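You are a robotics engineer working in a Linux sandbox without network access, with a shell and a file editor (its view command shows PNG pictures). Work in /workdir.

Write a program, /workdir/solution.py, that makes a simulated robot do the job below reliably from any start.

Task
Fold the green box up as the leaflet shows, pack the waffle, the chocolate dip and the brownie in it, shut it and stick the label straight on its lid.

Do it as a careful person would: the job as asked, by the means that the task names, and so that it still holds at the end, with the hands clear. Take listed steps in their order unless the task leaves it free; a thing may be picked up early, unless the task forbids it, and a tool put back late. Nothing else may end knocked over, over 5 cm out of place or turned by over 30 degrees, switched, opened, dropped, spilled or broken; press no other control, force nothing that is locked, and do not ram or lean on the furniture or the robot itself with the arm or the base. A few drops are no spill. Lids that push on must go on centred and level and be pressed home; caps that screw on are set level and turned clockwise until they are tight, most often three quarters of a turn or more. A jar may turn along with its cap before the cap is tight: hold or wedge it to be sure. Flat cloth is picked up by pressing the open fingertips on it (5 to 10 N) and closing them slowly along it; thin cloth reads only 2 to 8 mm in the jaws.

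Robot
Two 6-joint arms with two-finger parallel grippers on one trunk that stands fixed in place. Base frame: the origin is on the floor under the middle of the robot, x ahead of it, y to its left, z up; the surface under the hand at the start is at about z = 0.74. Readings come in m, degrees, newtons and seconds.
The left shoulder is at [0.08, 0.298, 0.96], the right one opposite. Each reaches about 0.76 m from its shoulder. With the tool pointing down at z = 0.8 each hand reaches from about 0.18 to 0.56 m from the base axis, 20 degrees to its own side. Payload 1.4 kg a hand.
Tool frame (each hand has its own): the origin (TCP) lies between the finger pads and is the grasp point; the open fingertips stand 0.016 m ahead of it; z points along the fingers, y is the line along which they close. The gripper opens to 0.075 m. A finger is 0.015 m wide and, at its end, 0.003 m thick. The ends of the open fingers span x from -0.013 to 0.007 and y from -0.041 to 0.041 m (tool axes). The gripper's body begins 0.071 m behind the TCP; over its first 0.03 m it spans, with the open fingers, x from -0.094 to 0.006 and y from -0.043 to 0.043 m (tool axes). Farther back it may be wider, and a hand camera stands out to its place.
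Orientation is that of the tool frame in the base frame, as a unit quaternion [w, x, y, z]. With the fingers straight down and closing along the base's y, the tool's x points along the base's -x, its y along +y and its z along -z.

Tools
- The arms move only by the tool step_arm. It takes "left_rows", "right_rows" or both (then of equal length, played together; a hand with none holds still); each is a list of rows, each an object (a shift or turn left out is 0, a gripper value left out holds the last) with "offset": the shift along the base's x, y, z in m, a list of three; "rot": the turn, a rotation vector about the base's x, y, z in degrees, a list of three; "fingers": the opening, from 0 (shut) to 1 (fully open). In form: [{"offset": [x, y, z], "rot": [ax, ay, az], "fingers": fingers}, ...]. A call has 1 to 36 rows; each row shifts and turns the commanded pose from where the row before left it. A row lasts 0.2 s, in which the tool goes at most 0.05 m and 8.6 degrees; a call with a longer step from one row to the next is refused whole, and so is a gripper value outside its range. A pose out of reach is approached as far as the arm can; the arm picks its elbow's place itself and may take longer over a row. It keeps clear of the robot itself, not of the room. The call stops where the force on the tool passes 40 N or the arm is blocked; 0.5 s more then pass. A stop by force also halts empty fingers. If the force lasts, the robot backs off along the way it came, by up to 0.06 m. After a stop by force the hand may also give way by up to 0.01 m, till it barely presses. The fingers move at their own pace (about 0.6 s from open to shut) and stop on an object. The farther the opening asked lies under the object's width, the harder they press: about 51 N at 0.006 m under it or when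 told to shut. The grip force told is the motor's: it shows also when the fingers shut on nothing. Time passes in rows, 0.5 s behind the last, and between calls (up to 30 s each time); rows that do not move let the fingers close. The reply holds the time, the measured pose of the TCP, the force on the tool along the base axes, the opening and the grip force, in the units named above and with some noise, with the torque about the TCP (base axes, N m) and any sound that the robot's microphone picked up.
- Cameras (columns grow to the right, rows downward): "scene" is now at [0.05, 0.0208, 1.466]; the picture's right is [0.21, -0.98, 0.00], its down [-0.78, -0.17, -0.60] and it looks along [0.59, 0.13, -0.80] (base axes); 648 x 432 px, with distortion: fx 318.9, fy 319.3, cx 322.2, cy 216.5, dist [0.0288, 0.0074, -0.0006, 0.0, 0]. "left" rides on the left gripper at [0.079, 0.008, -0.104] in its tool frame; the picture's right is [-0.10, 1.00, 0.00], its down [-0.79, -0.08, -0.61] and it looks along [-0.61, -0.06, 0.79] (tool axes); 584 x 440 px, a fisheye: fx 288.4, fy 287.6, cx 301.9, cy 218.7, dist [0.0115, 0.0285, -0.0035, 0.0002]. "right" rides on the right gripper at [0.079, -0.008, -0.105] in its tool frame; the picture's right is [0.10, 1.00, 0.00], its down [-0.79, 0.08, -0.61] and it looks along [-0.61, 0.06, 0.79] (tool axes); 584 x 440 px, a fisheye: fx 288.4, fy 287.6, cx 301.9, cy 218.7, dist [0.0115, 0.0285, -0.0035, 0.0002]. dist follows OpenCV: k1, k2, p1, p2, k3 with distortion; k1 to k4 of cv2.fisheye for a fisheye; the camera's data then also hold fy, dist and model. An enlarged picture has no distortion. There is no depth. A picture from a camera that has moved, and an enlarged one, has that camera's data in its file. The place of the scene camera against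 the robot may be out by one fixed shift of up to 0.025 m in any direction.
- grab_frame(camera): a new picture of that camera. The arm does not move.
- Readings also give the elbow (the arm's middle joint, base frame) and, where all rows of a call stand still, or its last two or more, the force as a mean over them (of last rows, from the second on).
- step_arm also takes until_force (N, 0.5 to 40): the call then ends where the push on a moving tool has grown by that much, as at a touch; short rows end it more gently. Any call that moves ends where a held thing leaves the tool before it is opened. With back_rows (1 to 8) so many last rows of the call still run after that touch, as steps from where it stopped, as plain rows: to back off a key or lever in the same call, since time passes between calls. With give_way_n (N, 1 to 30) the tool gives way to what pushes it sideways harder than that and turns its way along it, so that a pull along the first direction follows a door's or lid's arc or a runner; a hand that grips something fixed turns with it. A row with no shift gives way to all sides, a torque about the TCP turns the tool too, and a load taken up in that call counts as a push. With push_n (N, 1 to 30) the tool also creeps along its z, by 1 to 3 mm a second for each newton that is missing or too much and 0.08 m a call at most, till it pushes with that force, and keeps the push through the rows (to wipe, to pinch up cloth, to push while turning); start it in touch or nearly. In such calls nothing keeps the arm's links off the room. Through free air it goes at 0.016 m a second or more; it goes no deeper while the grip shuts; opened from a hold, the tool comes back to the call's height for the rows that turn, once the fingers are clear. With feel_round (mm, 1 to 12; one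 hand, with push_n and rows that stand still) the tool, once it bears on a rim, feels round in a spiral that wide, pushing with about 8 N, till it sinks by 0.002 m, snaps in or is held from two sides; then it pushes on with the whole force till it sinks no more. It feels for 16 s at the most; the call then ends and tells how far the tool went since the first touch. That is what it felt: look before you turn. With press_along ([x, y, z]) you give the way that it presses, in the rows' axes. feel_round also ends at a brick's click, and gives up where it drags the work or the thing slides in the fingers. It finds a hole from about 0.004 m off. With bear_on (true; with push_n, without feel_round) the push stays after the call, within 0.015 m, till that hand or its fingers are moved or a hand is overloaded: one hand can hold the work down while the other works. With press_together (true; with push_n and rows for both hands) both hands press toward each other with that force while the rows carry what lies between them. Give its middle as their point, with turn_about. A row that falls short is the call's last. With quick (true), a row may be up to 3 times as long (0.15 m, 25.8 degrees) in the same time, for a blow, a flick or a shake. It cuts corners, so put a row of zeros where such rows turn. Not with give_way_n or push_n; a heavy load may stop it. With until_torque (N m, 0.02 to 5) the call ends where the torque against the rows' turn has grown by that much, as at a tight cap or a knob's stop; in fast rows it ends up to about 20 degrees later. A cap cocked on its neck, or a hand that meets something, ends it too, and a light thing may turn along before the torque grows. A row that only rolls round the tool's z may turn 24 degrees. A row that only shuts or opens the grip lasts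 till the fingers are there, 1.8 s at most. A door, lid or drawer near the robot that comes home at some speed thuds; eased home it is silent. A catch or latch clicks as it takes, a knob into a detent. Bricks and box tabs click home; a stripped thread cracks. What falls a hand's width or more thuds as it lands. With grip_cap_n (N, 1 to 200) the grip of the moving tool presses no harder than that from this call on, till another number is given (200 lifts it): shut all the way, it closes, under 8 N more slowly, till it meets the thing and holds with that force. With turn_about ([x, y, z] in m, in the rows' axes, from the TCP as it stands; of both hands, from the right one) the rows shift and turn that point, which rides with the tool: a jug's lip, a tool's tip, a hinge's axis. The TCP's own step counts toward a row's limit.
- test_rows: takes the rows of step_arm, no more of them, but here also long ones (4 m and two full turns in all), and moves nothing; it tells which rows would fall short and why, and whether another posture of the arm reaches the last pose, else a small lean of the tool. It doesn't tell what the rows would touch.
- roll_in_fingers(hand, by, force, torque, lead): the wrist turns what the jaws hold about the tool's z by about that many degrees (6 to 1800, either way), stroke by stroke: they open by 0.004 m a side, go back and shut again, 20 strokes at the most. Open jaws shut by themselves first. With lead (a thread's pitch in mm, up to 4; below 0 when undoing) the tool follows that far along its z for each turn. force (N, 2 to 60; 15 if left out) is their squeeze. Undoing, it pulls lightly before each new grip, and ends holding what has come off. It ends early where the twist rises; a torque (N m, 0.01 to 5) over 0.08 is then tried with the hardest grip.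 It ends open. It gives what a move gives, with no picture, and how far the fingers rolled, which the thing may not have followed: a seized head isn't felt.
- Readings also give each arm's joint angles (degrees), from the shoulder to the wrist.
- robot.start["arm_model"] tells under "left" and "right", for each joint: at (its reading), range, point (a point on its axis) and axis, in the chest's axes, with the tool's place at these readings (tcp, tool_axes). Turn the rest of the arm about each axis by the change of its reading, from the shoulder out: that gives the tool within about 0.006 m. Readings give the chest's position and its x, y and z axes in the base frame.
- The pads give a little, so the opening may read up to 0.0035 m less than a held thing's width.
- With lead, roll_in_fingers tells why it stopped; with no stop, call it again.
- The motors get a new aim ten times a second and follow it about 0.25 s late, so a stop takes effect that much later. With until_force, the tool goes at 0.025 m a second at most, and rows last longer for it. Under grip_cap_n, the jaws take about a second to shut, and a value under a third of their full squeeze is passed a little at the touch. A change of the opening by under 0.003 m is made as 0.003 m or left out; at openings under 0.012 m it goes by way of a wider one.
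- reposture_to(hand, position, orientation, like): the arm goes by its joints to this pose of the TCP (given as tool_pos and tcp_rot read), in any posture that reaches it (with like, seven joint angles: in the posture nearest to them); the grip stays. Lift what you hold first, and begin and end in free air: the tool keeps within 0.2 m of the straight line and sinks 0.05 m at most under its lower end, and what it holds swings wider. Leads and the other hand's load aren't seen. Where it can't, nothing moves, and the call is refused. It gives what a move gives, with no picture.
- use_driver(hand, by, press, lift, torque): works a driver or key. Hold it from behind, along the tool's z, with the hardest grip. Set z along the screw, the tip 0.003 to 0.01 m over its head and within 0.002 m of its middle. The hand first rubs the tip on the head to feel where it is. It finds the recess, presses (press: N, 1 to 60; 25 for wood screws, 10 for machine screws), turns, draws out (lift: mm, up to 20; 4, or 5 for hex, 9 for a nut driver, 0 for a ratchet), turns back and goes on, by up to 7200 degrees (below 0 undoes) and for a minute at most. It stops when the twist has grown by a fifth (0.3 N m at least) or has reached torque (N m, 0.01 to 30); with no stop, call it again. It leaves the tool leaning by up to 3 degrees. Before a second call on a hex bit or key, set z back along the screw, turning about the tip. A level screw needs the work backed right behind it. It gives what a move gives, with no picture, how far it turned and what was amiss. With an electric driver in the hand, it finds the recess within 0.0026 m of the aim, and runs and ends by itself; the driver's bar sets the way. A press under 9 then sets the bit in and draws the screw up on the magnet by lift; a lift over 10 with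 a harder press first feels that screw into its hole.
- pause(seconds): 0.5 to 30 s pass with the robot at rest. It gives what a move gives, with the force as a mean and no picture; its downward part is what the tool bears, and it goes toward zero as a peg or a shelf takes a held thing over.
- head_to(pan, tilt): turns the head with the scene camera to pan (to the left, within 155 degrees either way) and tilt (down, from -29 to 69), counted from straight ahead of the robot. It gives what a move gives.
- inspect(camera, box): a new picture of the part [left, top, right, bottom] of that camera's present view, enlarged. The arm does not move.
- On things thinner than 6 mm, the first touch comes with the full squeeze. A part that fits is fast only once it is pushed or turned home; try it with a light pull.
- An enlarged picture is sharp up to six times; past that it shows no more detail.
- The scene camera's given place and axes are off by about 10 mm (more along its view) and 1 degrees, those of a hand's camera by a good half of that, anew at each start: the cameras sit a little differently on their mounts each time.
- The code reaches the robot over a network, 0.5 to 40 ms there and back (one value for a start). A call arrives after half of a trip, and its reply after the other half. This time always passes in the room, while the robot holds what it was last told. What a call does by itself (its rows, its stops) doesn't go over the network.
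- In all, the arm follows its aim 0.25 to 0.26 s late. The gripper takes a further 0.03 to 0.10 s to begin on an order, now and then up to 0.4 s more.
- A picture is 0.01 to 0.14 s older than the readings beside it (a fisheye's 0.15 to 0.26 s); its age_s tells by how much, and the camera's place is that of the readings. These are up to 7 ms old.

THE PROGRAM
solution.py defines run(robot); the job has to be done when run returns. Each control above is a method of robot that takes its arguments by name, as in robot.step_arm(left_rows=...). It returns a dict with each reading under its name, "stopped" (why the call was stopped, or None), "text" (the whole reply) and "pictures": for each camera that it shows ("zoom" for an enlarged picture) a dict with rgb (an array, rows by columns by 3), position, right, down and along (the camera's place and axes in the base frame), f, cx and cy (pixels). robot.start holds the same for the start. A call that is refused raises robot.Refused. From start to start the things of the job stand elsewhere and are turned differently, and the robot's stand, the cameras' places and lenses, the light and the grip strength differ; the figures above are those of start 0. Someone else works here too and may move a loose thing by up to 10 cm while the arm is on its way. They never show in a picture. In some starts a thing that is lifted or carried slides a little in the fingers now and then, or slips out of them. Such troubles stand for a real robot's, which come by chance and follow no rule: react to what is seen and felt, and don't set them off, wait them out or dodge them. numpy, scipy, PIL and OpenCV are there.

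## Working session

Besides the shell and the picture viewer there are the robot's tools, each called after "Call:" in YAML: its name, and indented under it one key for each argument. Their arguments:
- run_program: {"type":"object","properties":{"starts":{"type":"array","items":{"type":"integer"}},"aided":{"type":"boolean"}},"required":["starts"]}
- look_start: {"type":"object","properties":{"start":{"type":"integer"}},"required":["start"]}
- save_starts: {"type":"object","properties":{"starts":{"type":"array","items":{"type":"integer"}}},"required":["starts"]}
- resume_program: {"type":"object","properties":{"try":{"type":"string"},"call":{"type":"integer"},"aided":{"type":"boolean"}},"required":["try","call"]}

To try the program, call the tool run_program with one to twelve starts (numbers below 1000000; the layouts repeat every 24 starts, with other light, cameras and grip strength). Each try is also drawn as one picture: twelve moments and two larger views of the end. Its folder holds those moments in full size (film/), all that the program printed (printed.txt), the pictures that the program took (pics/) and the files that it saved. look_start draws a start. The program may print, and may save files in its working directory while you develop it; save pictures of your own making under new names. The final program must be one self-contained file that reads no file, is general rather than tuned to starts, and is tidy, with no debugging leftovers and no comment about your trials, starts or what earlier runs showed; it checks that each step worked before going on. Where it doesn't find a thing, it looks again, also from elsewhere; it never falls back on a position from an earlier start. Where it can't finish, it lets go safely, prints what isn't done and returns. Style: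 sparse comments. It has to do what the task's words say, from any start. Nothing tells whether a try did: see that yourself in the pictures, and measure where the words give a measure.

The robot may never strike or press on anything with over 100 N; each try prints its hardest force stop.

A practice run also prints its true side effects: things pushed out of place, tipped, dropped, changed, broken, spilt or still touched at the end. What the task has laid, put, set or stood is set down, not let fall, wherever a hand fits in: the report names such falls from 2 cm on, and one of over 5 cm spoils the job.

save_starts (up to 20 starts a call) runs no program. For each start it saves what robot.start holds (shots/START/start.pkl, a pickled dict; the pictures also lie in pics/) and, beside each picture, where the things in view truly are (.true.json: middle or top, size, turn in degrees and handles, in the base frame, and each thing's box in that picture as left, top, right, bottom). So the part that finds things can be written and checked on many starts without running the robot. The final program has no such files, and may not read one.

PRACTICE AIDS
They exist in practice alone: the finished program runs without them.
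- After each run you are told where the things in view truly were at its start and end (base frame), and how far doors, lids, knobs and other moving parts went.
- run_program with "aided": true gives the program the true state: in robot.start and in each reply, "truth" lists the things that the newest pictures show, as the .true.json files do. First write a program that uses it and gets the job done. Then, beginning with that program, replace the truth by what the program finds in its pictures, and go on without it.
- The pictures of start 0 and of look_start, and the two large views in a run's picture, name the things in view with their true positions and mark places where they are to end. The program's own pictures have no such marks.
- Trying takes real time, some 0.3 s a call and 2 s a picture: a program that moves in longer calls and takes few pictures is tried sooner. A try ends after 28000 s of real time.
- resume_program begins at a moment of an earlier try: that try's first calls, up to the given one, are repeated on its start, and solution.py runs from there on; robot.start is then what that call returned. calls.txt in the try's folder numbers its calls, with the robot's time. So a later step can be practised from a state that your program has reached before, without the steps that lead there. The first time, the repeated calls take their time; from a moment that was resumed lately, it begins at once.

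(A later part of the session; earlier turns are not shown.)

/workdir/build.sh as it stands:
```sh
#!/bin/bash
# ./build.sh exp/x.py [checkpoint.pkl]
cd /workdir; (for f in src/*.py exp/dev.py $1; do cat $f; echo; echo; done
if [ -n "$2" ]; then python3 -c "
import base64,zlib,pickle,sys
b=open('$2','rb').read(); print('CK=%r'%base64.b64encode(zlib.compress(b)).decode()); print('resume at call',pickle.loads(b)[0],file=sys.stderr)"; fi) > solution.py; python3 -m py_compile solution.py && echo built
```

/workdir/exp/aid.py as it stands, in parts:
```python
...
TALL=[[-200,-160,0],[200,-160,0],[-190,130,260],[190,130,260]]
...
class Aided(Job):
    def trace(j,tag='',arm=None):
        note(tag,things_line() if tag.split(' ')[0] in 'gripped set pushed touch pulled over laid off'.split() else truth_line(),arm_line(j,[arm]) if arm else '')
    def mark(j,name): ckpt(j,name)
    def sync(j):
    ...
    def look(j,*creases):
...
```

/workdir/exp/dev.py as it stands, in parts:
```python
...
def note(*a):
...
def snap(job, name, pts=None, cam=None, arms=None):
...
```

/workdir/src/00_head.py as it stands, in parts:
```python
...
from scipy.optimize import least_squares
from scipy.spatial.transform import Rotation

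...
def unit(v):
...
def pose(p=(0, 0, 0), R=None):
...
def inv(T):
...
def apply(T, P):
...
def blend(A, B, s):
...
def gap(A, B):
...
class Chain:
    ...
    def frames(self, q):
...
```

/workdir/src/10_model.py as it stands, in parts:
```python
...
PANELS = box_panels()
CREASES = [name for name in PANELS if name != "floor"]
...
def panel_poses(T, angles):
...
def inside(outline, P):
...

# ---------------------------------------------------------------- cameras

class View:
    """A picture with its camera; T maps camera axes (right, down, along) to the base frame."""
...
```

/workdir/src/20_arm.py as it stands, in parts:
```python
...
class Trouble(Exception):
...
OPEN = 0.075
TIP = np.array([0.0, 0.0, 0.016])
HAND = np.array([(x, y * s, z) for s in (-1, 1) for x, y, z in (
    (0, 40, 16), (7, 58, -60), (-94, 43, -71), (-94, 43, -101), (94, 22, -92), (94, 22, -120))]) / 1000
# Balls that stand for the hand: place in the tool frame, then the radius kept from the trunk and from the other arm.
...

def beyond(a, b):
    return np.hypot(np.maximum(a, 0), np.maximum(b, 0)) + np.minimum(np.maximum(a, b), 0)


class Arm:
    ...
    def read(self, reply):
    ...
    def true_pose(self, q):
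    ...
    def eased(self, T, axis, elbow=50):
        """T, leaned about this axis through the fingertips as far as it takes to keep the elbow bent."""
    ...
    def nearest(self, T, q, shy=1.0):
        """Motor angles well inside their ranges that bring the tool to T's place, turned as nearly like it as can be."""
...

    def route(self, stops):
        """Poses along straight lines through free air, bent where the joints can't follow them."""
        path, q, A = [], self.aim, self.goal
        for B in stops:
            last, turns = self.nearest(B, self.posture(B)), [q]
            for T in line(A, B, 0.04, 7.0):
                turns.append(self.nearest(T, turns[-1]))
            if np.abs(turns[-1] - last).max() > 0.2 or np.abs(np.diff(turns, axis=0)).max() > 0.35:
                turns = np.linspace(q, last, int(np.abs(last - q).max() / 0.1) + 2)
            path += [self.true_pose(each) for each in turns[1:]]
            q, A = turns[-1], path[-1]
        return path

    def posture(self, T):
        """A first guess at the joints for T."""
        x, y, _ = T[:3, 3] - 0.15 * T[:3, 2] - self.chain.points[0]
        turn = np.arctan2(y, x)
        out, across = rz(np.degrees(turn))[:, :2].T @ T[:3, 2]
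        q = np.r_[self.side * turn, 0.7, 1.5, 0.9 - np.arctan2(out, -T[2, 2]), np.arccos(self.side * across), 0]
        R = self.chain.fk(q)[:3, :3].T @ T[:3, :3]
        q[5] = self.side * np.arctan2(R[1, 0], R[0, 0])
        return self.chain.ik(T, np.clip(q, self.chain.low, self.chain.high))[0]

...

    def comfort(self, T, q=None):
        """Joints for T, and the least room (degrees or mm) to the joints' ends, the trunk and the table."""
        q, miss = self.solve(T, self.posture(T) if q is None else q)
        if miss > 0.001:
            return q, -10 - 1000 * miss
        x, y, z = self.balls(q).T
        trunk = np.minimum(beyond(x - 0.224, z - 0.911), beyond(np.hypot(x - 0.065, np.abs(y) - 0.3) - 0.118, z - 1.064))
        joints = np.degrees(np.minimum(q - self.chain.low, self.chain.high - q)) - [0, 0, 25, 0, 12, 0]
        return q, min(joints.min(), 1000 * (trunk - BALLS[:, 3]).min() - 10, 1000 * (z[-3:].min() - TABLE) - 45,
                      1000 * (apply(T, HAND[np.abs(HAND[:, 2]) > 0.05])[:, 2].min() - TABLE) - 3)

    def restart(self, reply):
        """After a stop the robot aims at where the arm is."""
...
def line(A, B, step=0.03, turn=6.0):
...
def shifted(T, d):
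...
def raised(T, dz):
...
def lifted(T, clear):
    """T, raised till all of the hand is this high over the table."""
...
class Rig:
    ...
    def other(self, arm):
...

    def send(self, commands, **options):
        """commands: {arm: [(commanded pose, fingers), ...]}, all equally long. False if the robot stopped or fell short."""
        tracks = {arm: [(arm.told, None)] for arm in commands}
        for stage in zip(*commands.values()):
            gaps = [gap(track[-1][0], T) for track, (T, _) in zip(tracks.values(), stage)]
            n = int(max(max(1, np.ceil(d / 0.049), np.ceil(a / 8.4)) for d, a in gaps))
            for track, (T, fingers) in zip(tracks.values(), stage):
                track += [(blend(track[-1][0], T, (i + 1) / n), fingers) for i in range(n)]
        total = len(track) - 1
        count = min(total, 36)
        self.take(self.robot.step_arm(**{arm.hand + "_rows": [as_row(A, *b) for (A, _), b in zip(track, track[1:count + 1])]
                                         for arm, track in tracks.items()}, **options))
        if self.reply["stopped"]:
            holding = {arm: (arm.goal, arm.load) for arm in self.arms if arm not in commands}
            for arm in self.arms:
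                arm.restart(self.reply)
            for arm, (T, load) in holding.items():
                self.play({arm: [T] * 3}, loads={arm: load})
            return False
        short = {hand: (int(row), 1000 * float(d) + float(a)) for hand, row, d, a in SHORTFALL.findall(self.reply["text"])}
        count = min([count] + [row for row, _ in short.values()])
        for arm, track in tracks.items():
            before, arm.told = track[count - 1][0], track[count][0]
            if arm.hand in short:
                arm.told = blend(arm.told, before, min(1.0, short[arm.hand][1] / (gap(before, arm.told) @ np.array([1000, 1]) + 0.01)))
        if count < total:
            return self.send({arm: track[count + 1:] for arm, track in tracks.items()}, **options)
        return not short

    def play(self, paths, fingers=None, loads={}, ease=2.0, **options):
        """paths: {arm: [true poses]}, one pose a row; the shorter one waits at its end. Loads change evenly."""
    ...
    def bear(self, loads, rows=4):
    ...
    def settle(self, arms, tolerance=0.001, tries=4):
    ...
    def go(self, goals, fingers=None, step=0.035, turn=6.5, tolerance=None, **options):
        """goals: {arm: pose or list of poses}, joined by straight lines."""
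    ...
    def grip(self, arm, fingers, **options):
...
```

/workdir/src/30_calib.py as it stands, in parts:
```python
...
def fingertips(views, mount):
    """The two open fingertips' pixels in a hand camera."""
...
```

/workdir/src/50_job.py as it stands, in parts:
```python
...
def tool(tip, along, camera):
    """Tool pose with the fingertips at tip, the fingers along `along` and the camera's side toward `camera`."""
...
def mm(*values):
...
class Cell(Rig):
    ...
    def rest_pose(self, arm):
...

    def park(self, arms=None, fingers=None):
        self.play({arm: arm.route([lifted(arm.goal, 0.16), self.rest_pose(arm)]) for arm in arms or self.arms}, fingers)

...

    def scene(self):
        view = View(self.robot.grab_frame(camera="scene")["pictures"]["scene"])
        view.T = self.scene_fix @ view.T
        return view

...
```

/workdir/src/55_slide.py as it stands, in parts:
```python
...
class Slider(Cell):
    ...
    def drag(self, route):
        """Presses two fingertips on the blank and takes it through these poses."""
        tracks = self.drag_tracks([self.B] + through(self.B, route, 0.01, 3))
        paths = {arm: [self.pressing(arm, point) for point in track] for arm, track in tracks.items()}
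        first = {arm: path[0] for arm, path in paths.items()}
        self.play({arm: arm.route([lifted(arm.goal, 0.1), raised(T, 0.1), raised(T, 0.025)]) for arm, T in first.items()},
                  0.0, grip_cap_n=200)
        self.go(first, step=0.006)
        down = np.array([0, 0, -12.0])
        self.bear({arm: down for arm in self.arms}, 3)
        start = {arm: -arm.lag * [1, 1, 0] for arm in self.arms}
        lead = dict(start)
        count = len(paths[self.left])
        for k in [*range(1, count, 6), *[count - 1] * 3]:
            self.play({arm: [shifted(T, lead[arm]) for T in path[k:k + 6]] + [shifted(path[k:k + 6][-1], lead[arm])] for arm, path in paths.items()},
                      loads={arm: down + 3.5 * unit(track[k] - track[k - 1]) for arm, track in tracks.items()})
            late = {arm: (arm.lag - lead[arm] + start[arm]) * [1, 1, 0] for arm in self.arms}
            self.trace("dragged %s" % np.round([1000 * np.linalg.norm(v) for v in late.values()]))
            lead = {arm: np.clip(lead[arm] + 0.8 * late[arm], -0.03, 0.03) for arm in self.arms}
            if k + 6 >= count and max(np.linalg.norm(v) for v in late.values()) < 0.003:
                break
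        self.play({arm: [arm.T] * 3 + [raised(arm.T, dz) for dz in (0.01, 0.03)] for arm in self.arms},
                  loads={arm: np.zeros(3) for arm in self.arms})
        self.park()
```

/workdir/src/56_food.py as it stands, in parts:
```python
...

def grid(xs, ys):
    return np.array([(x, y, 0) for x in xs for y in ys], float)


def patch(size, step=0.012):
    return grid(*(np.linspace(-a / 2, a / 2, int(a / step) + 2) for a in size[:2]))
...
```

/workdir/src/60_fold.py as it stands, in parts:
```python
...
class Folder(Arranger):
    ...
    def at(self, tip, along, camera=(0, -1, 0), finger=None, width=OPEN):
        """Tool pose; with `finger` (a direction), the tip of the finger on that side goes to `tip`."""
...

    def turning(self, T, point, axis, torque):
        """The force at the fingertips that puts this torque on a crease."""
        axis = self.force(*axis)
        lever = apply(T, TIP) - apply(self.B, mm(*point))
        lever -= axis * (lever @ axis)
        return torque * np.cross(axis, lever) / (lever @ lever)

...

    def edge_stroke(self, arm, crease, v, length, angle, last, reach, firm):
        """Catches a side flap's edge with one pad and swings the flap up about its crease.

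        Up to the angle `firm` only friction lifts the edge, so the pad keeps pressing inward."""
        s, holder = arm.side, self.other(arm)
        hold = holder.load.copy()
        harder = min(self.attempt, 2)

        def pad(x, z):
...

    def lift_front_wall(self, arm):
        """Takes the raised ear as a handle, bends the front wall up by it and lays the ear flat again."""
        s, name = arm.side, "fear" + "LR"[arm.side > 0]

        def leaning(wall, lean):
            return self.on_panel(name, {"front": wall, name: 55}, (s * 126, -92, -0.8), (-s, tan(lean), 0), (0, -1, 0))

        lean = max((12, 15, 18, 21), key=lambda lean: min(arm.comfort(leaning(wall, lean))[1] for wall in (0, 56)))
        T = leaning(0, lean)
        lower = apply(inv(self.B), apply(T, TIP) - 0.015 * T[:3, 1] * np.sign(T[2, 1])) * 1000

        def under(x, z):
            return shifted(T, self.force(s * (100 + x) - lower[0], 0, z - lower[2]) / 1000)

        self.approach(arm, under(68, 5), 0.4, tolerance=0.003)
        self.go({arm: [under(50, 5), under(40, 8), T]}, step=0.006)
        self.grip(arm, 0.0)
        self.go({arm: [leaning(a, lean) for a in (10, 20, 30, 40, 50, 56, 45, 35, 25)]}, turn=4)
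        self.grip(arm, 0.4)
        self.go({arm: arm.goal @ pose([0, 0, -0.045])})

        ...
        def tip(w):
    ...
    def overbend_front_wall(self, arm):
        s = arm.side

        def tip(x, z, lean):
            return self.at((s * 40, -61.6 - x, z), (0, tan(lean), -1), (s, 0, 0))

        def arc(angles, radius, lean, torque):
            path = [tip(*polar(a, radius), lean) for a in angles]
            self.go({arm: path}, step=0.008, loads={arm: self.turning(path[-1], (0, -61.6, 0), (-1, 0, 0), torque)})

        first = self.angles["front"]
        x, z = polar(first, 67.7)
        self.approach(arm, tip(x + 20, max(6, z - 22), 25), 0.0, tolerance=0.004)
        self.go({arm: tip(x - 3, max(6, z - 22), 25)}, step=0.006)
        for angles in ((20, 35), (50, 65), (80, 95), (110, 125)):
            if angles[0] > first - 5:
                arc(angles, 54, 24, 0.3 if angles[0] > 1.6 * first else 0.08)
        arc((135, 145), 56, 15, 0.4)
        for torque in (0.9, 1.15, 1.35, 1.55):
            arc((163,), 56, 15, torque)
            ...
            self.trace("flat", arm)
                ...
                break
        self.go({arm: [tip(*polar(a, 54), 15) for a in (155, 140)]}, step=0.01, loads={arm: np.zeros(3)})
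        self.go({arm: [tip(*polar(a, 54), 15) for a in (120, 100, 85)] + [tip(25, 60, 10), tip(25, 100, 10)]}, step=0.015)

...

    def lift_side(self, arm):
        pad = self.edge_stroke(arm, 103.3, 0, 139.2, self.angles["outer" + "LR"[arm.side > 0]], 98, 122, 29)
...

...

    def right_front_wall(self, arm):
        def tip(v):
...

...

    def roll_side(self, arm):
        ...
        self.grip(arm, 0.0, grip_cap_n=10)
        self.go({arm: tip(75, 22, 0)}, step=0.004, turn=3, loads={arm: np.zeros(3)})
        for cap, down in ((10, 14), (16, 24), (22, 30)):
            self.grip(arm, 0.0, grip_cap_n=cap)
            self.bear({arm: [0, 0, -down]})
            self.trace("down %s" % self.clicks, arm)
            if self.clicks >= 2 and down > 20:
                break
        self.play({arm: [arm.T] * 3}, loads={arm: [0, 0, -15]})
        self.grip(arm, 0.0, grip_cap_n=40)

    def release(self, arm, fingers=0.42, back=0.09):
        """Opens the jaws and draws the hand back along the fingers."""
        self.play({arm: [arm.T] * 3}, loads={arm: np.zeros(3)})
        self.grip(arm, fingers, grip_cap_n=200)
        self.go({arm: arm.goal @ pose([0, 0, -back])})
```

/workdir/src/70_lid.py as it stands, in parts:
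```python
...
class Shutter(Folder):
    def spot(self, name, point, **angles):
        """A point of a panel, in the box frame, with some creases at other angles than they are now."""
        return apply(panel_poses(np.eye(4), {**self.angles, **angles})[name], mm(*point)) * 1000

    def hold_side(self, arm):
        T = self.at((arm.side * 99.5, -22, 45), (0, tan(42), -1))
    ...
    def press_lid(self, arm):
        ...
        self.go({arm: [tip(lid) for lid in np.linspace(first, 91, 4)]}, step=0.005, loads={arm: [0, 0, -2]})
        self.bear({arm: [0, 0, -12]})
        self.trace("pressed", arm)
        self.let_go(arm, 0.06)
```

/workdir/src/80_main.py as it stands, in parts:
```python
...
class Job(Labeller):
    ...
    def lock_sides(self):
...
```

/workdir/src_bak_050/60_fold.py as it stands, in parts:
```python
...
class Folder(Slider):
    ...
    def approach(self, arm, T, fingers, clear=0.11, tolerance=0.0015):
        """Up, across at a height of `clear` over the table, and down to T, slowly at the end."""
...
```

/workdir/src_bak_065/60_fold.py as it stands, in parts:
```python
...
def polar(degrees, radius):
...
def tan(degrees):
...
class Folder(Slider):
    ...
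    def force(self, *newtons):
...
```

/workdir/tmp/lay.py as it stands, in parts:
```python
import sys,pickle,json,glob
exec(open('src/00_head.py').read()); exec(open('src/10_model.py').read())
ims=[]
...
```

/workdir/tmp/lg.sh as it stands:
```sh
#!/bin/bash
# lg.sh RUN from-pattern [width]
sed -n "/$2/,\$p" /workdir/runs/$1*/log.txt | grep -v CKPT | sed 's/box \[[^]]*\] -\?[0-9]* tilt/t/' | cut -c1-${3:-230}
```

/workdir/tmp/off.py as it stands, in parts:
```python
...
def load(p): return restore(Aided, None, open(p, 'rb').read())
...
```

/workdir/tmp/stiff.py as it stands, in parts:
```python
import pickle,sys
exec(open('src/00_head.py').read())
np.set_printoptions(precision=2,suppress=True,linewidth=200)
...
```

```bash
cd /workdir && for s in 0 2 4 9 19; do tmp/lg.sh 071_start$s "== fold_left" 260 | grep -E "flat.*F=1[0-9][0-9]|look front|righted" | sed 's/beL=.* \([lr] tip\)/\1/; s/ beL=.*//' | tail -6; echo; done; python3 tmp/mv.py 071_start13 288 297 | cut -c1-190;  python3 tmp/mv.py 071_start0 236 245 | cut -c1-190
```

```text
[107] look front [423.  86.] -87 F=24 feL=29?
[120] flat t 0 | F=151 feL=-38 l tip [-37.3 -11.8  26.1] err [ 2.7 -3.8  9.7] F [-1. -7. 22.] w0
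[121] flat t 0 | F=162 feL=-78 l tip [-37.3  -7.9  16.6] err [2.7 0.1 0.2] F [ 2. -6. 22.] w0
[125] look front [424.  86.] -88 F=84 feL=-38?
[231] righted t 0 | F=92 feL=91 r tip [ 65.1 -67.7  46.7] err [0.1 0.3 1.7] F [ 2. -4.  2.] w0
[234] look front [425.  87.] -86 F=85 feL=91

[128] look front [420.  45.] -90 F=24 feL=29?
[141] flat t 0 | F=151 feL=-39 l tip [-40.4 -13.3  26.9] err [-0.4 -5.2 10.5] F [-1. -9. 22.] w0
[142] flat t 0 | F=162 feL=-78 l tip [-40.1  -9.4  17.2] err [-0.1 -1.4  0.9] F [ 1. -6. 24.] w0
[146] look front [421.  45.] -91 F=83 feL=-37?
[221] righted t 0 | F=92 feL=92 r tip [ 62.3 -66.4  49.7] err [-2.7  1.6  4.7] F [ 3. -3.  2.] w0
[224] look front [423.  43.] -90 F=84 feL=92

[165] look front [421.  45.] -89 F=24 feL=29?
[178] flat t 0 | F=152 feL=-41 l tip [-39.6 -11.   26.7] err [ 0.4 -2.9 10.4] F [-2. -8. 22.] w0
[179] flat t 0 | F=162 feL=-79 l tip [-39.9  -7.6  17.7] err [0.1 0.5 1.4] F [ 2. -7. 24.] w0
[183] look front [422.  44.] -89 F=84 feL=-37?
[274] righted t 0 | F=92 feL=91 r tip [ 64.8 -64.4  46.3] err [-0.2  3.6  1.3] F [ 2. -3.  1.] w0
[277] look front [424.  43.] -89 F=84 feL=91

[160] look front [418.  45.] -90 F=24 feL=28?
[173] flat t 0 | F=151 feL=-41 l tip [-36.8  -7.1  26.7] err [ 3.2  1.  10.3] F [-1. -9. 23.] w0
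[174] flat t 0 | F=162 feL=-79 l tip [-36.7  -3.2  16.9] err [3.3 4.8 0.6] F [ 3. -6. 24.] w0
[178] look front [419.  45.] -91 F=83 feL=-37?
[265] righted t 0 | F=92 feL=92 r tip [ 60.9 -64.9  48. ] err [-4.1  3.1  3. ] F [ 1. -4.  2.] w0
[268] look front [420.  45.] -90 F=84 feL=92

[144] flat t 0 | F=162 feL=-79 l tip [-35.2 -10.8  17.8] err [ 4.8 -2.8  1.4] F [ 1. -7. 26.] w0
[145] flat t 0 | F=162 feL=-79 l tip [-35.3 -10.8  17.7] err [ 4.7 -2.7  1.3] F [ 1. -9. 29.] w0
[146] flat t 0 | F=162 feL=-79 l tip [-36.3 -11.9  15. ] err [ 3.7 -3.9 -1.4] F [ 2. -9. 31.] w0
[150] look front [421.  43.] -92 F=89 feL=-41?
[218] righted t 0 | F=92 feL=92 r tip [ 64.  -65.2  46.8] err [-1.   2.8  1.8] F [ 3. -4.  2.] w0
[221] look front [425.  41.] -92 F=90 feL=92

288 r tips [115.5 105.   38.1] [ 85.5 104.8  38.1] lag [0.3 1.3 0. ] F [-1.  1.  2.] q [29 62 53 43 99 24] 
289 r tips [102.3 104.8  35.1] lag [-0.3  1.4  3. ] F [ 0. -0.  3.] q [ 29  62  53  44 100  24] beR=89
290 l tips [-23.3  15.   -1.9] lag [0.3 1.8 1.9] F [ 0. -9. 27.] q [ 27  37 119 -11  92  35] B=12
290 r tips [99.6 92.3 42.9] lag [2.5 0.4 3.9] F [-1. 10. -5.] q [30 62 51 50 98 25] B=12
291 l tips [-21.6  15.8   2.1] lag [-1.4  1.  -2.1] F [-0. -8. 27.] q [ 27  36 119 -11  91  35] B=24
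291 r tips [101.4  73.8  48.4] lag [0.7 4.6 3.9] F [-2. 14. -2.] q [ 31  53  68  39 100  26] B=24
292 l tips [-21.5  16.2   2.2] lag [-1.5  0.6 -2.2] F [ 0. -8. 25.] q [ 27  36 119 -11  91  35] beR=93 B=39
292 r tips [98.3 58.6 50.8] lag [0.6 4.8 3.4] F [-3. 12.  0.] q [ 35  47  80  30 108  29] beR=93 B=39
293 l tips [-22.4  15.8   1.7] lag [-0.7  1.  -1.7] F [ 1. -7. 26.] q [ 27  36 119 -11  91  35] beR=98 B=54
293 r tips [94.4 42.  47.9] lag [1.4 6.8 3.9] F [-2.  9.  3.] q [ 39  44  89  22 117  34] beR=98 B=54
294 l tips [-25.1  12.1  -3.8] lag [2.1 4.7 3.8] F [ 0. -5. 27.] q [ 27  37 120 -11  91  35] beR=100 B=69
294 r tips [92.3 28.4 41.6] lag [1.3 7.1 4. ] F [-2.  6.  5.] q [ 42  42  98  13 124  39] beR=100 B=69
295 l tips [-24.9  12.5  -3.7] lag [1.8 4.3 3.7] F [-2. -4. 27.] q [ 27  37 120 -12  91  35] beR=100 feR=87 B=82
295 r tips [92.8 16.9 32.7] lag [0.7 7.1 3.6] F [-3.  6.  8.] q [ 44  39 109  -2 127  39] beR=100 feR=87 B=82
296 l tips [-21.   14.8   3.3] lag [-2.   2.  -3.3] F [-1. -1. -2.] q [ 27  36 119 -12  91  36] feR=86
296 r tips [95.  15.8 31.9] lag [-2.3  1.1  0.8] F [ 0. -2. 24.] q [ 44  40 109  -3 127  38] feR=86
297 l tips [-48.8 -40.6 103. ] lag [-3.5 -6.  -5.4] F [ 1.  2. -1.] q [ 28   8 132   2  92  37] 
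236 r tips [116.6 106.6  38.3] [ 86.6 106.6  38.3] lag [-0.8 -0.5 -0.2] F [ 1. -4.  1.] q [ 33  64  49  44 102  26] 
237 r tips [102.7 108.1  38.3] lag [-0.8 -2.  -0.2] F [ 1. -4.  2.] q [ 33  64  49  44 102  26] beR=89
238 l tips [-22.2  14.7  -0.7] lag [1.1 1.1 0.7] F [-1. -8. 27.] q [ 24  33 125 -14  90  31] B=12
238 r tips [100.2  95.4  47.6] lag [ 1.9 -2.4 -0.7] F [-3. 12. -4.] q [ 34  60  53  45 101  27] B=12
239 l tips [-20.7  15.8   3.3] lag [-0.4  0.1 -3.3] F [-0. -9. 26.] q [ 24  33 125 -14  89  31] B=23
239 r tips [101.3  77.7  54.4] lag [ 0.7  0.7 -2. ] F [-3. 12. -0.] q [ 35  53  65  38 102  28] B=23
240 l tips [-20.8  15.7   3.2] lag [-0.3  0.1 -3.2] F [-0. -8. 25.] q [ 24  33 125 -14  89  31] beR=94 B=37
240 r tips [96.8 61.8 59.3] lag [ 2.   1.7 -5.2] F [-2. 12.  3.] q [ 39  48  76  30 112  32] beR=94 B=37
241 l tips [-21.   15.7   3.1] lag [-0.1  0.1 -3.1] F [ 1. -7. 24.] q [ 24  33 125 -14  89  31] beR=98 B=51
241 r tips [92.8 44.8 59.3] lag [ 2.9  4.  -7.6] F [-2.  9.  6.] q [ 43  45  85  24 121  37] beR=98 B=51
242 l tips [-22.5  14.5   0.8] lag [ 1.4  1.3 -0.8] F [ 0. -6. 25.] q [ 24  33 126 -14  89  31] beR=101 B=68
242 r tips [90.  26.  53.8] lag [ 3.4  9.5 -8.1] F [-1.  5. 10.] q [ 47  42  94  16 128  43] beR=101 B=68
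243 l tips [-24.   11.8  -2.4] lag [2.9 4.  2.4] F [-1. -2. 26.] q [ 24  33 126 -15  89  31] beR=100 B=88
243 r tips [91.8  8.1 40.9] lag [ 1.7 15.9 -4.6] F [-0. -1. 14.] q [ 49  40 105   2 132  44] beR=100 B=88
244 l tips [-20.9  13.7   3.3] lag [-0.2  2.2 -3.3] F [-3. -3.  3.] q [ 24  32 126 -15  89  31] feR=88 B=90
244 r tips [91.2  5.3 39. ] lag [0.5 2.8 1.9] F [ 0. -5. 22.] q [ 49  40 106   1 132  44] feR=88 B=90
245 l tips [-48.1 -42.3 103. ] lag [-3.8 -4.6 -5.4] F [-0.  1. -0.] q [ 24   3 137   1  89  32] 
```

```bash
cd /workdir && cp -r src src_bak_071 && python3 - <<'E'
import re
def sub(f,a,b,n=1):
    s=open(f).read(); assert s.count(a)>=1,(f,a); open(f,'w').write(s.replace(a,b,n))
# send: limited skipping
sub('src/20_arm.py','''        if count < total:
            return self.send({arm: track[count + 1:] for arm, track in tracks.items()}, **options)
        return not short''','''        if short and not skips:
            for arm in commands:
                arm.restart(self.reply)
                arm.told = tracks[arm][count - 1][0]
            raise Trouble("the arms can't follow a path")
        if count < total:
            return self.send({arm: track[count + 1:] for arm, track in tracks.items()}, skips - bool(short), **options)
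        return not short''')
sub('src/20_arm.py','def send(self, commands, **options):','def send(self, commands, skips=8, **options):')
s=open('src/60_fold.py').read()
a=s.index('    def edge_stroke('); b=s.index('    def lift_front_wall(')
s=s[:a]+'''    def edge_stroke(self, arm, crease, v, edge, stages):
        """Catches a side flap's edge with one pad and takes it through stages of (places, inward force).

        Places are counted outward and up from the crease. At first only friction lifts the edge."""
        s, holder, (x, z) = arm.side, self.other(arm), edge
        hold, harder = holder.load.copy(), min(self.attempt, 2)

        def pad(x, z):
            return arm.eased(self.at((s * (crease + x), v, z), (-s * tan(np.interp(x, [110, 135], [7, 1])), 0, -1),
                                     finger=(s, 0, 0)), self.B[:3, 0])

        def push(points, newtons, step, down=0):
            inward = self.force(-s * newtons, 0, 0)
            self.go({arm: [pad(*p) for p in points]}, step=step,
                    loads={arm: inward - [0, 0, down], holder: hold - 0.45 * inward})

        if z < 16:
            down = 3.5 + 0.7 * harder
            self.approach(arm, pad(x + 10, 5), 1.0, tolerance=0.005)
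            push([(x + 9, -2), (x + 6, -3)], 0, 0.003, down)
            push([(x + 2, -3), (x - 2, -3)], 7, 0.003, down)
            push([(x - 3, -3), (x - 4, -3)], 9.5 + harder, 0.003, down - 0.5)
            push([(x - 2, max(7, z)), polar(15, np.hypot(x, z) - 2)], 7 + harder, 0.003)
        else:
            self.approach(arm, pad(x + 14, max(3, z - 22)), 1.0, tolerance=0.005)
            push([(x - 4, max(3, z - 22))], 3, 0.004)
        for points, newtons in stages:
            points = [p for p in points if p[0] < x - 3]
            if points:
                push(points, newtons if z < 16 else min(newtons, 3), 0.006 if newtons else 0.009)
        return pad

    def crease_back_ear(self, arm):
        pad = self.edge_stroke(arm, 100, 84, polar(self.angles["bear" + "LR"[arm.side > 0]], 56.3), (
            ([polar(a, 52) for a in (20, 28, 36)], 6), ([(34, 31), (26, 31)], 3.5), ([polar(a, 40) for a in (62, 75)], 0.5),
            ([polar(a, 42) for a in range(85, 176, 10)], 0)))
        self.bear({arm: [0, 0, -6]}, 7)
        self.trace("flat", arm)
        self.go({arm: [pad(*polar(a, r)) for a, r in ((160, 44), (130, 46), (100, 50), (80, 60), (80, 90))]},
                step=0.015, loads={arm: np.zeros(3)})

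    def lift_front_ear(self, arm):
        pad = self.edge_stroke(arm, 100, -90, polar(self.angles["fear" + "LR"[arm.side > 0]], 56.3), (
            ([polar(a, 52) for a in (20, 24, 28)], 2.8), ([polar(a, 45) for a in (34, 47)], 0), ([polar(47, 45)], 0)))
        self.go({arm: [pad(62, 25), pad(66, 60)]}, step=0.012)

'''+s[b:]
a=s.index('    def lift_side('); b=s.index('    def right_front_wall(')
s=s[:a]+'''    def side_edge(self, side):
        u, _, z = self.spot("inner" + "LR"[side > 0], (side * 242.5, 0, 0))
        return side * u - 103.3, z

    def lift_side(self, arm):
        pad = self.edge_stroke(arm, 103.3, 0, self.side_edge(arm.side), (
            ([(126, 41), (116, 46)], 4), ([(100, 52), (86, 59)], 2), ([polar(45, 102), polar(55, 104)], 0.5),
            ([polar(a, r) for a, r in ((65, 108), (75, 112), (87, 116), (99, 118))], 0)))
        self.bear({arm: np.zeros(3)})
        self.trace("up", arm)
        self.go({arm: [pad(*polar(a, r)) for a, r in ((70, 120), (55, 126), (42, 140), (40, 165), (50, 190))]}, step=0.02)

    def raise_back_wall(self, arm):
        """Pinches the back ear's corner lightly, so that it pivots between the pads, and carries it round."""
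        s, name, holder = arm.side, "bear" + "LR"[arm.side > 0], self.other(arm)

        def pinch(wall):
            """The ear is turned in a little on the way, so that the fingers pass the front ear."""
            square, turned = (panel_poses(self.B, {"back": wall, name: w})[name] for w in (90, np.interp(wall, [30, 70], [90, 103])))
            T = tool(apply(square, mm(s * 144, 104, -0.8)), self.force(0, tan(np.interp(wall, [0, 70], [12, 39])), -1), self.force(0, -1, 0))
            return turned @ inv(square) @ arm.eased(T, self.B[:3, 0]) @ pose(mm(-1, 0, 8))

        self.approach(arm, pinch(0), 0.4, tolerance=0.002)
        self.grip(arm, 0.0, grip_cap_n=24)
        torque = 0.6
        for wall in (15, 30, 45, 60, 75, 88, 96):
            pull = self.turning(pinch(wall), (0, 61.6, 0), (1, 0, 0), torque)
            self.go({arm: [pinch(wall - 7), pinch(wall)]}, step=0.005, loads={arm: pull, holder: [*(-0.7 * pull[:2]), -24]})
            torque = np.clip(torque + 6 * arm.lag @ unit(pull), 0.3, 1.1)
        self.play({arm: [arm.T] * 4}, loads={arm: [0, 0, -18], holder: np.zeros(3)})

'''+s[b:]
a=s.index('        for torque in (0.9, 1.15, 1.35, 1.55):'); b=s.index('        self.go({arm: [tip(*polar(a, 54), 15) for a in (155, 140)]}')
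s=s[:a]+'''        for torque in (0.9, 1.15, 1.35, 1.5):
            arc((163,), 56, 15, torque)
            if np.linalg.norm(arm.force) > 30:
                break
        self.bear({arm: arm.load}, 12)
        self.trace("flat", arm)
'''+s[b:]
s=s.replace('''    def turning(self''','''    def spot(self, name, point, **angles):
        """A point of a panel, in the box frame, with some creases at other angles than they are now."""
        return apply(panel_poses(np.eye(4), {**self.angles, **angles})[name], mm(*point)) * 1000

    def turning(self''')
a=s.index('        for cap, down in ((10, 14)'); b=s.index('    def release(')
s=s[:a]+'''        self.bear({arm: [0, 0, -12]})
        self.trace("down %s" % self.clicks, arm)
        if self.clicks < 2:
            self.press_ridge(arm)
        self.play({arm: [arm.T] * 3}, loads={arm: [0, 0, -15]})
        self.grip(arm, 0.0, grip_cap_n=40)

    def press_ridge(self, arm):
        """Slides the jaws down the double wall till the palm presses its ridge, and the tabs go home."""
        def astride(v, z, lean):
            return self.at((arm.side * 100, v, z), (0, tan(lean), -1))

        self.bear({arm: np.zeros(3)}, 2)
        self.grip(arm, 0.0, grip_cap_n=5)
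        self.go({arm: astride(22, 22, 44)}, step=0.006, turn=3, tolerance=0.003)
        self.trace("leaned", arm)
        arm.contact = PALM
        for newtons in (10, 18, 26, 32):
            self.go({arm: astride(22, 4, 44)}, step=0.005, loads={arm: [0, 0, -newtons]})
            self.bear({arm: arm.load}, 2)
            self.trace("palm %s" % self.clicks, arm)
            if self.clicks >= 2:
                break
        self.play({arm: [arm.T] * 3}, loads={arm: np.zeros(3)})
        arm.contact = TIP
        self.go({arm: astride(5, 25, 35)}, step=0.008)

'''+s[b:]
open('src/60_fold.py','w').write(s)
s=open('src/70_lid.py').read()
a=s.index('    def spot('); b=s.index('    def hold_side(')
open('src/70_lid.py','w').write(s[:a]+s[b:])
sub('src/20_arm.py','TIP = np.array([0.0, 0.0, 0.016])\n','TIP = np.array([0.0, 0.0, 0.016])\nPALM = np.array([0.0, 0.0, -0.071])\n')
E
cat > exp/r2.py <<'E'
def experiment(j):
    L,R=j.arms; j.attempt=0
    try:
        j.look(); j.lock_sides()
    except Trouble as e: note('TROUBLE',e)
    snap(j,'end',TALL,arms=[])
E
./build.sh "exp/aid.py exp/r2.py" runs/071_start13/ck_fold_right.pkl
```

```text
builtresume at call 287
```

Call:
resume_program:
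  try: "071_start13"
  call: 287
  aided: true

```text
start 13: the program ran to its end; ended at 641 s after 74 calls; force stops 0; side effects: none; picture: runs/072_start13/film.png
truly, at the start (base frame, m): green box middle [0.551, 0.025, 0.741], turned 59.0 degrees; waffle middle [0.537, 0.402, 0.749], turned -91.0 degrees; green box inside top [0.547, 0.027, 0.743], turned 59.0 degrees; chocolate dip middle [0.41, 0.321, 0.748], turned 25.0 degrees; label middle [0.44, -0.296, 0.815], turned -92.0 degrees; green box tuck flap middle [0.311, 0.169, 0.741], turned to -0.0 degrees (shut 90.0, open 0.0); green box lid middle [0.388, 0.123, 0.741], turned to -0.0 degrees (shut 90.0, open 0.0); green box right lid wing middle [0.449, 0.223, 0.741], turned to 0.0 degrees (shut 90.0, open 0.0); green box left lid wing middle [0.327, 0.022, 0.741], turned to 0.0 degrees (shut 90.0, open 0.0); green box left back ear middle [0.404, -0.036, 0.741], turned to 0.0 degrees (shut 90.0, open 0.0); green box back wall middle [0.469, 0.074, 0.741], turned to -0.0 degrees (shut 90.0, open 0.0); green box right back ear middle [0.536, 0.183, 0.741], turned to 0.0 degrees (shut 90.0, open 0.0); green box left inner wall middle [0.441, -0.156, 0.741], turned to 0.0 degrees (shut 90.0, open 0.0); green box left wall top middle [0.46, -0.125, 0.741], turned to 0.0 degrees (shut 90.0, open 0.0); green box left outer wall middle [0.479, -0.093, 0.741], turned to 0.0 degrees (shut 90.0, open 0.0); green box right outer wall middle [0.622, 0.142, 0.741], turned to 0.0 degrees (shut 90.0, open 0.0)
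truly, at the end (base frame, m): green box middle [0.452, 0.062, 0.741], turned -89.0 degrees; waffle middle [0.525, 0.427, 0.749], turned -92.0 degrees; green box inside top [0.456, 0.062, 0.743], turned -89.0 degrees; chocolate dip middle [0.424, 0.381, 0.748], turned 26.0 degrees; brownie middle [0.736, 0.359, 0.748], turned -4.0 degrees; label middle [0.44, -0.296, 0.815], turned -92.0 degrees; label feeder middle [0.478, -0.297, 0.777], turned -92.0 degrees; green box left wall top middle [0.449, 0.162, 0.81], turned to 90.2 degrees (shut 90.0, open 0.0); green box left front ear middle [0.415, 0.161, 0.775], turned to 89.5 degrees (shut 90.0, open 0.0); green box left lid wing middle [0.513, 0.181, 0.87], turned to 0.0 degrees (shut 90.0, open 0.0); green box left outer wall middle [0.449, 0.165, 0.776], turned to 89.6 degrees (shut 90.0, open 0.0); green box left inner wall middle [0.449, 0.158, 0.776], turned to 89.2 degrees (shut 90.0, open 0.0); green box left back ear middle [0.484, 0.163, 0.775], turned to 89.5 degrees (shut 90.0, open 0.0)
truly, parts that move: green box tuck flap turns from 90 (shut) to 0 (open) degrees: -0 at the start, -0 to -0 on the way, 0 at the end; green box lid turns from 90 (shut) to 0 (open) degrees: -0 at the start, -0.2 to -0 on the way, -0.2 at the end; green box right lid wing turns from 90 (shut) to 0 (open) degrees: 0 at the start, 0 to 0.8 on the way, 0.7 at the end; green box left lid wing turns from 90 (shut) to 0 (open) degrees: 0 at the start, 0 to 0.1 on the way, 0 at the end; green box left back ear turns from 90 (shut) to 0 (open) degrees: 0 at the start, 0 to 172 on the way, 89.5 at the end; green box back wall turns from 90 (shut) to 0 (open) degrees: -0 at the start, -0 to 85.7 on the way, 85.6 at the end; green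 box right back ear turns from 90 (shut) to 0 (open) degrees: 0 at the start, 0 to 172 on the way, 89.6 at the end; green box left inner wall turns from 90 (shut) to 0 (open) degrees: 0 at the start, 0 to 111.4 on the way, 89.2 at the end
```

```bash
cd /workdir && cat runs/072_start13/log.txt | grep -v CKPT | sed 's/box \[[^]]*\] -\?[0-9]* tilt/t/' | cut -c1-220;  python3 tmp/mv.py 072_start13 289 299 | grep " r " | cut -c1-190
```

```text
[288] look [438.  59.] -87 F=84 feL=92 beL=92 oL=33 tL=19 iL=1 feR=90 beR=95 oR=31 tR=21? iR=1? wR=1?
[301] look back [434.  58.] -90 F=84 B=86 feL=92? beL=92 oL=33? tL=19? iL=1? feR=91 beR=99 oR=30 tR=21 iR=1 wR=1
[308] shut t 0 | feL=90 beL=90 oL=90 tL=69 iL=111 feR=91 beR=99 oR=30 tR=21 iR=1 l tip [-103.9   -7.1   20.3] err [-10.4  -2.1   1.1] F [-7. -2.  7.] w17
[311] down 0 t 0 | feL=90 beL=90 oL=90 tL=78 iL=102 feR=91 beR=99 oR=30 tR=21 iR=1 l tip [-101.3   -8.8   16.1] err [-1.3 -3.8 -5.9] F [ 1.  1. 11.] w10
[315] TEXT ['heard: click, click']
[318] leaned t 0 | feL=90 beL=90 oL=90 tL=80 iL=101 feR=87 beR=96 oR=30 tR=21 iR=1 l tip [-103.9   12.2   14.4] err [-3.9 -9.8 -7.6] F [-1. -5. -1.] w10
[320] palm 2 t 0 | feL=90 beL=90 oL=90 tL=91 iL=89 feR=87 beR=96 oR=30 tR=21 iR=1 l tip [-104.1   12.4   10.1] err [-4.1 -9.6  6.1] F [ -2. -10.  32.] w9
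[329] look [440.  59.] -92 F=87 B=86 feL=90 beL=90 oL=90 tL=91 iL=89 feR=87? beR=95 oR=30? tR=21? iR=1? wR=1?
[336] shut t 0 | feL=90 beL=90 oL=90 tL=91 iL=89 feR=90 beR=90 oR=90 tR=70 iR=110 r tip [99.8 -0.6 20. ] err [6.3 4.4 0.8] F [ 5. -1.  6.] w16
[339] down 0 t 0 | feL=90 beL=90 oL=90 tL=91 iL=89 feR=90 beR=90 oR=90 tR=79 iR=101 r tip [97.5 -6.3 15.3] err [-2.5 -1.3 -6.7] F [-2.  1. 13.] w9
[346] leaned t 0 | feL=90 beL=90 oL=90 tL=91 iL=89 feR=90 beR=90 oR=90 tR=80 iR=101 r tip [98.   9.4 14.3] err [ -2.  -12.6  -7.7] F [ 0. -8. -2.] w9
[347] TEXT ['heard: click, click']
[348] palm 2 t 0 | feL=90 beL=90 oL=90 tL=91 iL=89 feR=90 beR=90 oR=90 tR=80 iR=100 r tip [97.5 13.1 13.8] err [-2.5 -8.9  9.8] F [  2. -13.  26.] w9
[360] look [449.  64.] -89 F=89? B=86? feL=90 beL=90 oL=90 tL=90 iL=89 feR=90? beR=90? oR=90? tR=80? iR=99? wR=1?
[361] end t 0 | feL=90 beL=90 oL=90 tL=90 iL=89 
289 r tips [115.5 106.9  37.9] [ 85.5 106.7  37.8] lag [ 0.3  1.4 -0.8] F [ 0. -0.  2.] q [ 29  63  51  45 100  23] 
290 r tips [102.1 106.   32.7] lag [-0.1  2.2  4.4] F [-1.  0.  2.] q [ 29  63  53  43 100  24] beR=89
291 r tips [99.7 96.2 40.5] lag [ 2.5 -1.1  5.9] F [-0.  9. -6.] q [30 62 52 48 98 24] B=10
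292 r tips [103.2  75.2  45.9] lag [-1.1  5.2  6.5] F [-2. 12. -2.] q [30 55 63 43 99 26] B=21
293 r tips [100.   61.4  49.5] lag [-1.   3.8  5.1] F [-1. 12.  0.] q [ 34  50  74  35 107  30] beR=93 B=34
294 r tips [96.7 44.5 48.7] lag [-0.8  5.8  3.9] F [-1. 10.  4.] q [ 38  46  84  28 115  35] beR=97 B=50
295 r tips [94.3 33.8 45.6] lag [-0.7  2.6  1.1] F [-2. 10.  6.] q [ 40  43  91  21 120  39] beR=100 B=61
296 r tips [94.5 13.4 32.9] lag [-1.  12.1  5.4] F [-1.  5.  6.] q [ 41  41  98  17 117  41] beR=99 B=82
297 r tips [93.5  9.8 29.5] lag [-0.2 10.   2.6] F [-4.  7.  9.] q [ 40  40 100  14 116  42] B=86
298 r tips [96.1  8.2 28.5] lag [-2.6  1.6  1. ] F [ 1. -2. 25.] q [ 40  40 101  14 116  41] 
```

```bash
cd /workdir
python3 - <<'E'
def sub(f,a,b,n=1):
    s=open(f).read(); assert s.count(a)>=1,(f,a); open(f,'w').write(s.replace(a,b,n))
s=open('src/60_fold.py').read()
a=s.index('        self.go({arm: tip(75, 22, 0)}'); b=s.index('    def release(')
s=s[:a]+'''        self.go({arm: tip(75, 22, 0)}, step=0.004, turn=3, loads={arm: np.zeros(3)})
        self.press_ridge(arm)

    def press_ridge(self, arm):
        """Slides the jaws down the double wall till the palm presses its ridge and the tabs go home."""
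        def astride(z):
            return self.at((arm.side * 100, 11, z), (0, tan(44), -1))

        self.grip(arm, 0.0, grip_cap_n=5)
        self.go({arm: astride(16)}, step=0.006, turn=3)
        self.trace("leaned %s" % self.clicks, arm)
        arm.contact = PALM
        for newtons in (12, 19, 25, 30):
            self.go({arm: [astride(10)] * 3}, step=0.003, loads={arm: [0, 0, -newtons]})
            self.trace("palm %s" % self.clicks, arm)
            if arm.force[2] > 31:
                break
        self.play({arm: [arm.T] * 3}, loads={arm: [0, 0, -12]})
        self.grip(arm, 0.0, grip_cap_n=30)

'''+s[b:]
s=s.replace("np.interp(wall, [30, 70], [90, 103])","np.interp(wall, [20, 70], [90, 111])")
s=s.replace('''        self.play({arm: [arm.T] * 3}, loads={arm: np.zeros(3)})
        self.grip(arm, fingers, grip_cap_n=200)''','''        self.play({arm: [arm.T] * 3}, loads={arm: np.zeros(3)})
        arm.contact = TIP
        self.grip(arm, fingers, grip_cap_n=200)''')
open('src/60_fold.py','w').write(s)

sub('src/20_arm.py','''def beyond(a, b):''','''# Balls that enclose the hand behind its fingertips: place in the tool frame and radius.
HULL = np.array([(x, y, -90, 23) for x in (-74, -44, -14) for y in (-24, 24)]
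                + [(-44, 0, -128, 36), (-44, 0, -165, 36), (79, 0, -106, 23), (40, 0, -120, 14)]
                + [(x, y * s, z, r) for s in (-1, 1) for x, y, z, r in ((-8, 30, -22, 15), (-14, 30, -50, 18), (-46, 30, -56, 16))]) / 1000


def beyond(a, b):''')
sub('src/20_arm.py','''    def comfort(self''','''    def hull(self, q, reach=0.0):
        """Balls that enclose the forearm and the hand, with what it holds out to `reach` from the fingertips."""
        T, P, A = self.chain.frames(q)
        tips = [(x, y, 0.008) for x, y in ((0, -0.03), (0, 0.03), (-reach, 0), (reach, 0))]
        arm = [P[4] - self.side * d * A[4] for d in (0, 0.025, 0.05)] + [P[3] + k * (P[2] - P[3]) for k in (0, 0.2, 0.4)]
        return (np.r_[apply(T, np.r_[HULL[:, :3], tips]), arm],
                np.r_[HULL[:, 3], 0.012, 0.012, 0.012 + reach / 2, 0.012 + reach / 2, [0.036] * 3, [0.046] * 3])

    def room(self, q, obstacles, reach=0.0):
        centres, radii = self.hull(q, reach)
        return (obstacles.query(centres)[0] - radii).min()

    def comfort(self''')
s=open('src/20_arm.py').read()
a=s.index('    def route(self, stops):'); b=s.index('    def posture(')
s=s[:a]+'''    def route(self, stops):
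        """Joint angles along straight lines through free air, bent where the joints can't follow them."""
        path, A = [self.aim], self.goal
        for B in stops:
            last, turns = self.nearest(B, self.posture(B)), path[-1:]
            for T in line(A, B, 0.04, 7.0):
                turns.append(self.nearest(T, turns[-1]))
            if np.abs(turns[-1] - last).max() > 0.2 or np.abs(np.diff(turns, axis=0)).max() > 0.35:
                turns = np.linspace(path[-1], last, int(np.abs(last - path[-1]).max() / 0.1) + 2)
            path += list(turns[1:])
            A = self.true_pose(path[-1])
        return path[1:]

'''+s[b:]
open('src/20_arm.py','w').write(s)
sub('src/00_head.py','from scipy.spatial.transform','from scipy.spatial import cKDTree\nfrom scipy.spatial.transform')
sub('src/10_model.py','''

# ---------------------------------------------------------------- cameras''','''UPRIGHT = {name: 0.0 if name.startswith(("lid", "tuck", "wing")) else 90.0 for name in CREASES}


def grid(xs, ys):
    return np.array([(x, y, 0) for x in xs for y in ys], float)


def face_samples(outline, step=0.008):
    P = grid(*(np.linspace(a + 2e-4, b - 2e-4, int((b - a) / step) + 2) for a, b in zip(outline.min(0)[:2], outline.max(0)[:2])))
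    return P[inside(outline, P)]


FACES = {name: face_samples(panel[3]) for name, panel in PANELS.items()}


def box_points(B, angles):
    return np.concatenate([apply(T, FACES[name]) for name, T in panel_poses(B, angles).items()])


# ---------------------------------------------------------------- cameras''')
sub('src/56_food.py','''def grid(xs, ys):
    return np.array([(x, y, 0) for x in xs for y in ys], float)


''','')
s=open('src/50_job.py').read()
a=s.index('    def park(self'); b=s.index('    def scene(')
s=s[:a]+'''    def transit(self, arm, first, last, reach=0.0):
        """Poses from here to `first`, and on to `last` by a way that keeps the arm off the box's raised panels."""
        if self.B is None:
            return [arm.true_pose(q) for q in arm.route([first, last])]
        obstacles = cKDTree(box_points(self.B, self.angles))
        A, C = first[:3, 3], last[:3, 3]
        near, out = min(A[0], C[0], self.B[0, 3]), -arm.side * max(-arm.side * A[1], -arm.side * C[1])
        ways = [[]] + [[pose([max(near - back, 0.28), out - arm.side * wide, max(A[2], C[2]) + up], blend(first, last, s)[:3, :3])]
                       for back, wide, up in ((0.03, 0, 0), (0.07, 0.04, 0.02), (0.11, 0.09, 0.04)) for s in (1, 0)]
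        ways += [[shifted(first, [-back, 0, up]), shifted(last, [-back, 0, up])] for back, up in ((0.04, 0.03), (0, 0.07))]
        best = -np.inf, None
        for via in ways:
            path = arm.route([first, *via, last])
            rooms = np.array([arm.room(q, obstacles, reach) for q in path])
            start = np.argmin([gap(arm.true_pose(q), first) @ np.array([1, 0.001]) for q in path])
            spare = rooms[start:].min() - min(0.014, rooms[start] - 0.003, rooms[-1] - 0.003)
            best = max(best, (spare, path), key=lambda b: b[0])
            if spare >= 0:
                break
        self.trace_route(arm, len(via), best[0], rooms)
        return [arm.true_pose(q) for q in best[1]]

    def park(self, arms=None, fingers=None):
        self.play({arm: self.transit(arm, lifted(arm.goal, 0.16), self.rest_pose(arm)) for arm in arms or self.arms}, fingers)

    def approach(self, arm, T, fingers, clear=0.11, tolerance=0.0015):
        """Up, across at a height of `clear` over the table, and down to T, slowly at the end."""
        path = self.transit(arm, lifted(arm.goal, clear), lifted(raised(T, 0.025), clear))
        path += line(path[-1], raised(T, 0.025), 0.04, 7) + line(raised(T, 0.025), T, 0.006)
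        if self.play({arm: path}, fingers, {arm: np.zeros(3)}) and tolerance:
            self.settle([arm], tolerance)

'''+s[b:]
open('src/50_job.py','w').write(s)
sub('src/55_slide.py','''        self.play({arm: arm.route([lifted(arm.goal, 0.1), raised(T, 0.1), raised(T, 0.025)]) for arm, T in first.items()},
                  0.0, grip_cap_n=200)''','''        self.play({arm: self.transit(arm, lifted(arm.goal, 0.1), raised(T, 0.1)) + [raised(T, 0.06), raised(T, 0.025)]
                   for arm, T in first.items()}, 0.0, grip_cap_n=200)''')
sub('exp/aid.py','''    def mark(j,name)''','''    def trace_route(j,arm,n,spare,rooms):
        if n or spare<0: note('route',arm.hand,'via',n,'spare %.0f'%(spare*1000),'least %.0f'%(rooms.min()*1000))
    def mark(j,name)''')
E
grep -n "route(\|via" src/*.py exp/aid.py tmp/plan.py
```

```text
src/20_arm.py:140:    def route(self, stops):
src/50_job.py:33:            return [arm.true_pose(q) for q in arm.route([first, last])]
src/50_job.py:41:        for via in ways:
src/50_job.py:42:            path = arm.route([first, *via, last])
src/50_job.py:49:        self.trace_route(arm, len(via), best[0], rooms)
src/56_food.py:88:        path = arm.route([lifted(arm.goal, clear), lifted(T, clear)])
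src/57_layout.py:24:    def slide_route(self):
src/57_layout.py:53:            route = self.slide_route()
exp/aid.py:14:    def trace_route(j,arm,n,spare,rooms):
exp/aid.py:15:        if n or spare<0: note('route',arm.hand,'via',n,'spare %.0f'%(spare*1000),'least %.0f'%(rooms.min()*1000))
tmp/plan.py:6:    t0=time.time(); j.choose_place(); route=j.slide_route(); taken=np.r_[j.needed(route),apply(j.B,BLANK)]
```

```bash
cd /workdir && cat tmp/plan.py; cat tmp/t6.py tmp/t7.py
```

```text
exec(open('/workdir/tmp/lab.py').read().split("if __name__")[0])
EDGE=[.22,.21,.29,.2,.29,.29,.2,.29,.27,.3,.21,.27,.32,.36,.25,.26,.25,.28,.27,.3,.27,.37,.26,.29]
for s in (map(int,sys.argv[1:]) if sys.argv[1:] else range(24)):
    t=truth(s); P=lambda k,z=TABLE: pose([*t[k]['centre'][:2],z],rz(t[k]['yaw']))
    j.B=P('green box',TABLE+CARD); j.food={k:P(k) for k in FOOD if k in t}; j.feeder=P('label')@pose(mm(0,38,0)); j.table_front=EDGE[s]; j.table_left=0.58
    t0=time.time(); j.choose_place(); route=j.slide_route(); taken=np.r_[j.needed(route),apply(j.B,BLANK)]
    o='%d place %.3f %.3f n%d feeder %.0f far %.3f left %.2f |'%(s,*j.place[:2,3],len(route),1000*distance(j.feeder,FEEDER,np.concatenate([apply(T,BLANK) for T in route])).min(),taken[:,0].max(),taken[:,1].max())
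    for name in sorted(j.food,key=lambda n:-j.food[n][1,3]):
        F=j.food[name]; b=distance(F,FOOD[name],taken).min()<0.005; ok=j.packing(name,F) is not None
        o+=' %s%s%s'%(name[0],'B' if b else '','' if ok else 'X')
        if b or not ok:
            gs=list(islice(j.grasps(name),6)); found=None
            for N in j.free_places(name,taken) if gs else ():
                if any(j.can_take(name,N,G) for G in gs) and j.packing(name,N): found=N; break
            o+='[nograsp]' if not gs else '[noplace]' if found is None else '>%.2f,%.2f'%tuple(found[:2,3])
            if found is not None: j.food[name]=found
    print(o,'%.0fs'%(time.time()-t0))
exec(open('/workdir/tmp/dry.py').read())
for x in (.425,.455): print(x); lid(fresh(x,.02))
exec(open('/workdir/tmp/dry.py').read())
for x,y in ((.422,.05),(.422,.15)): print(x,y); fold(fresh(x,y))
```

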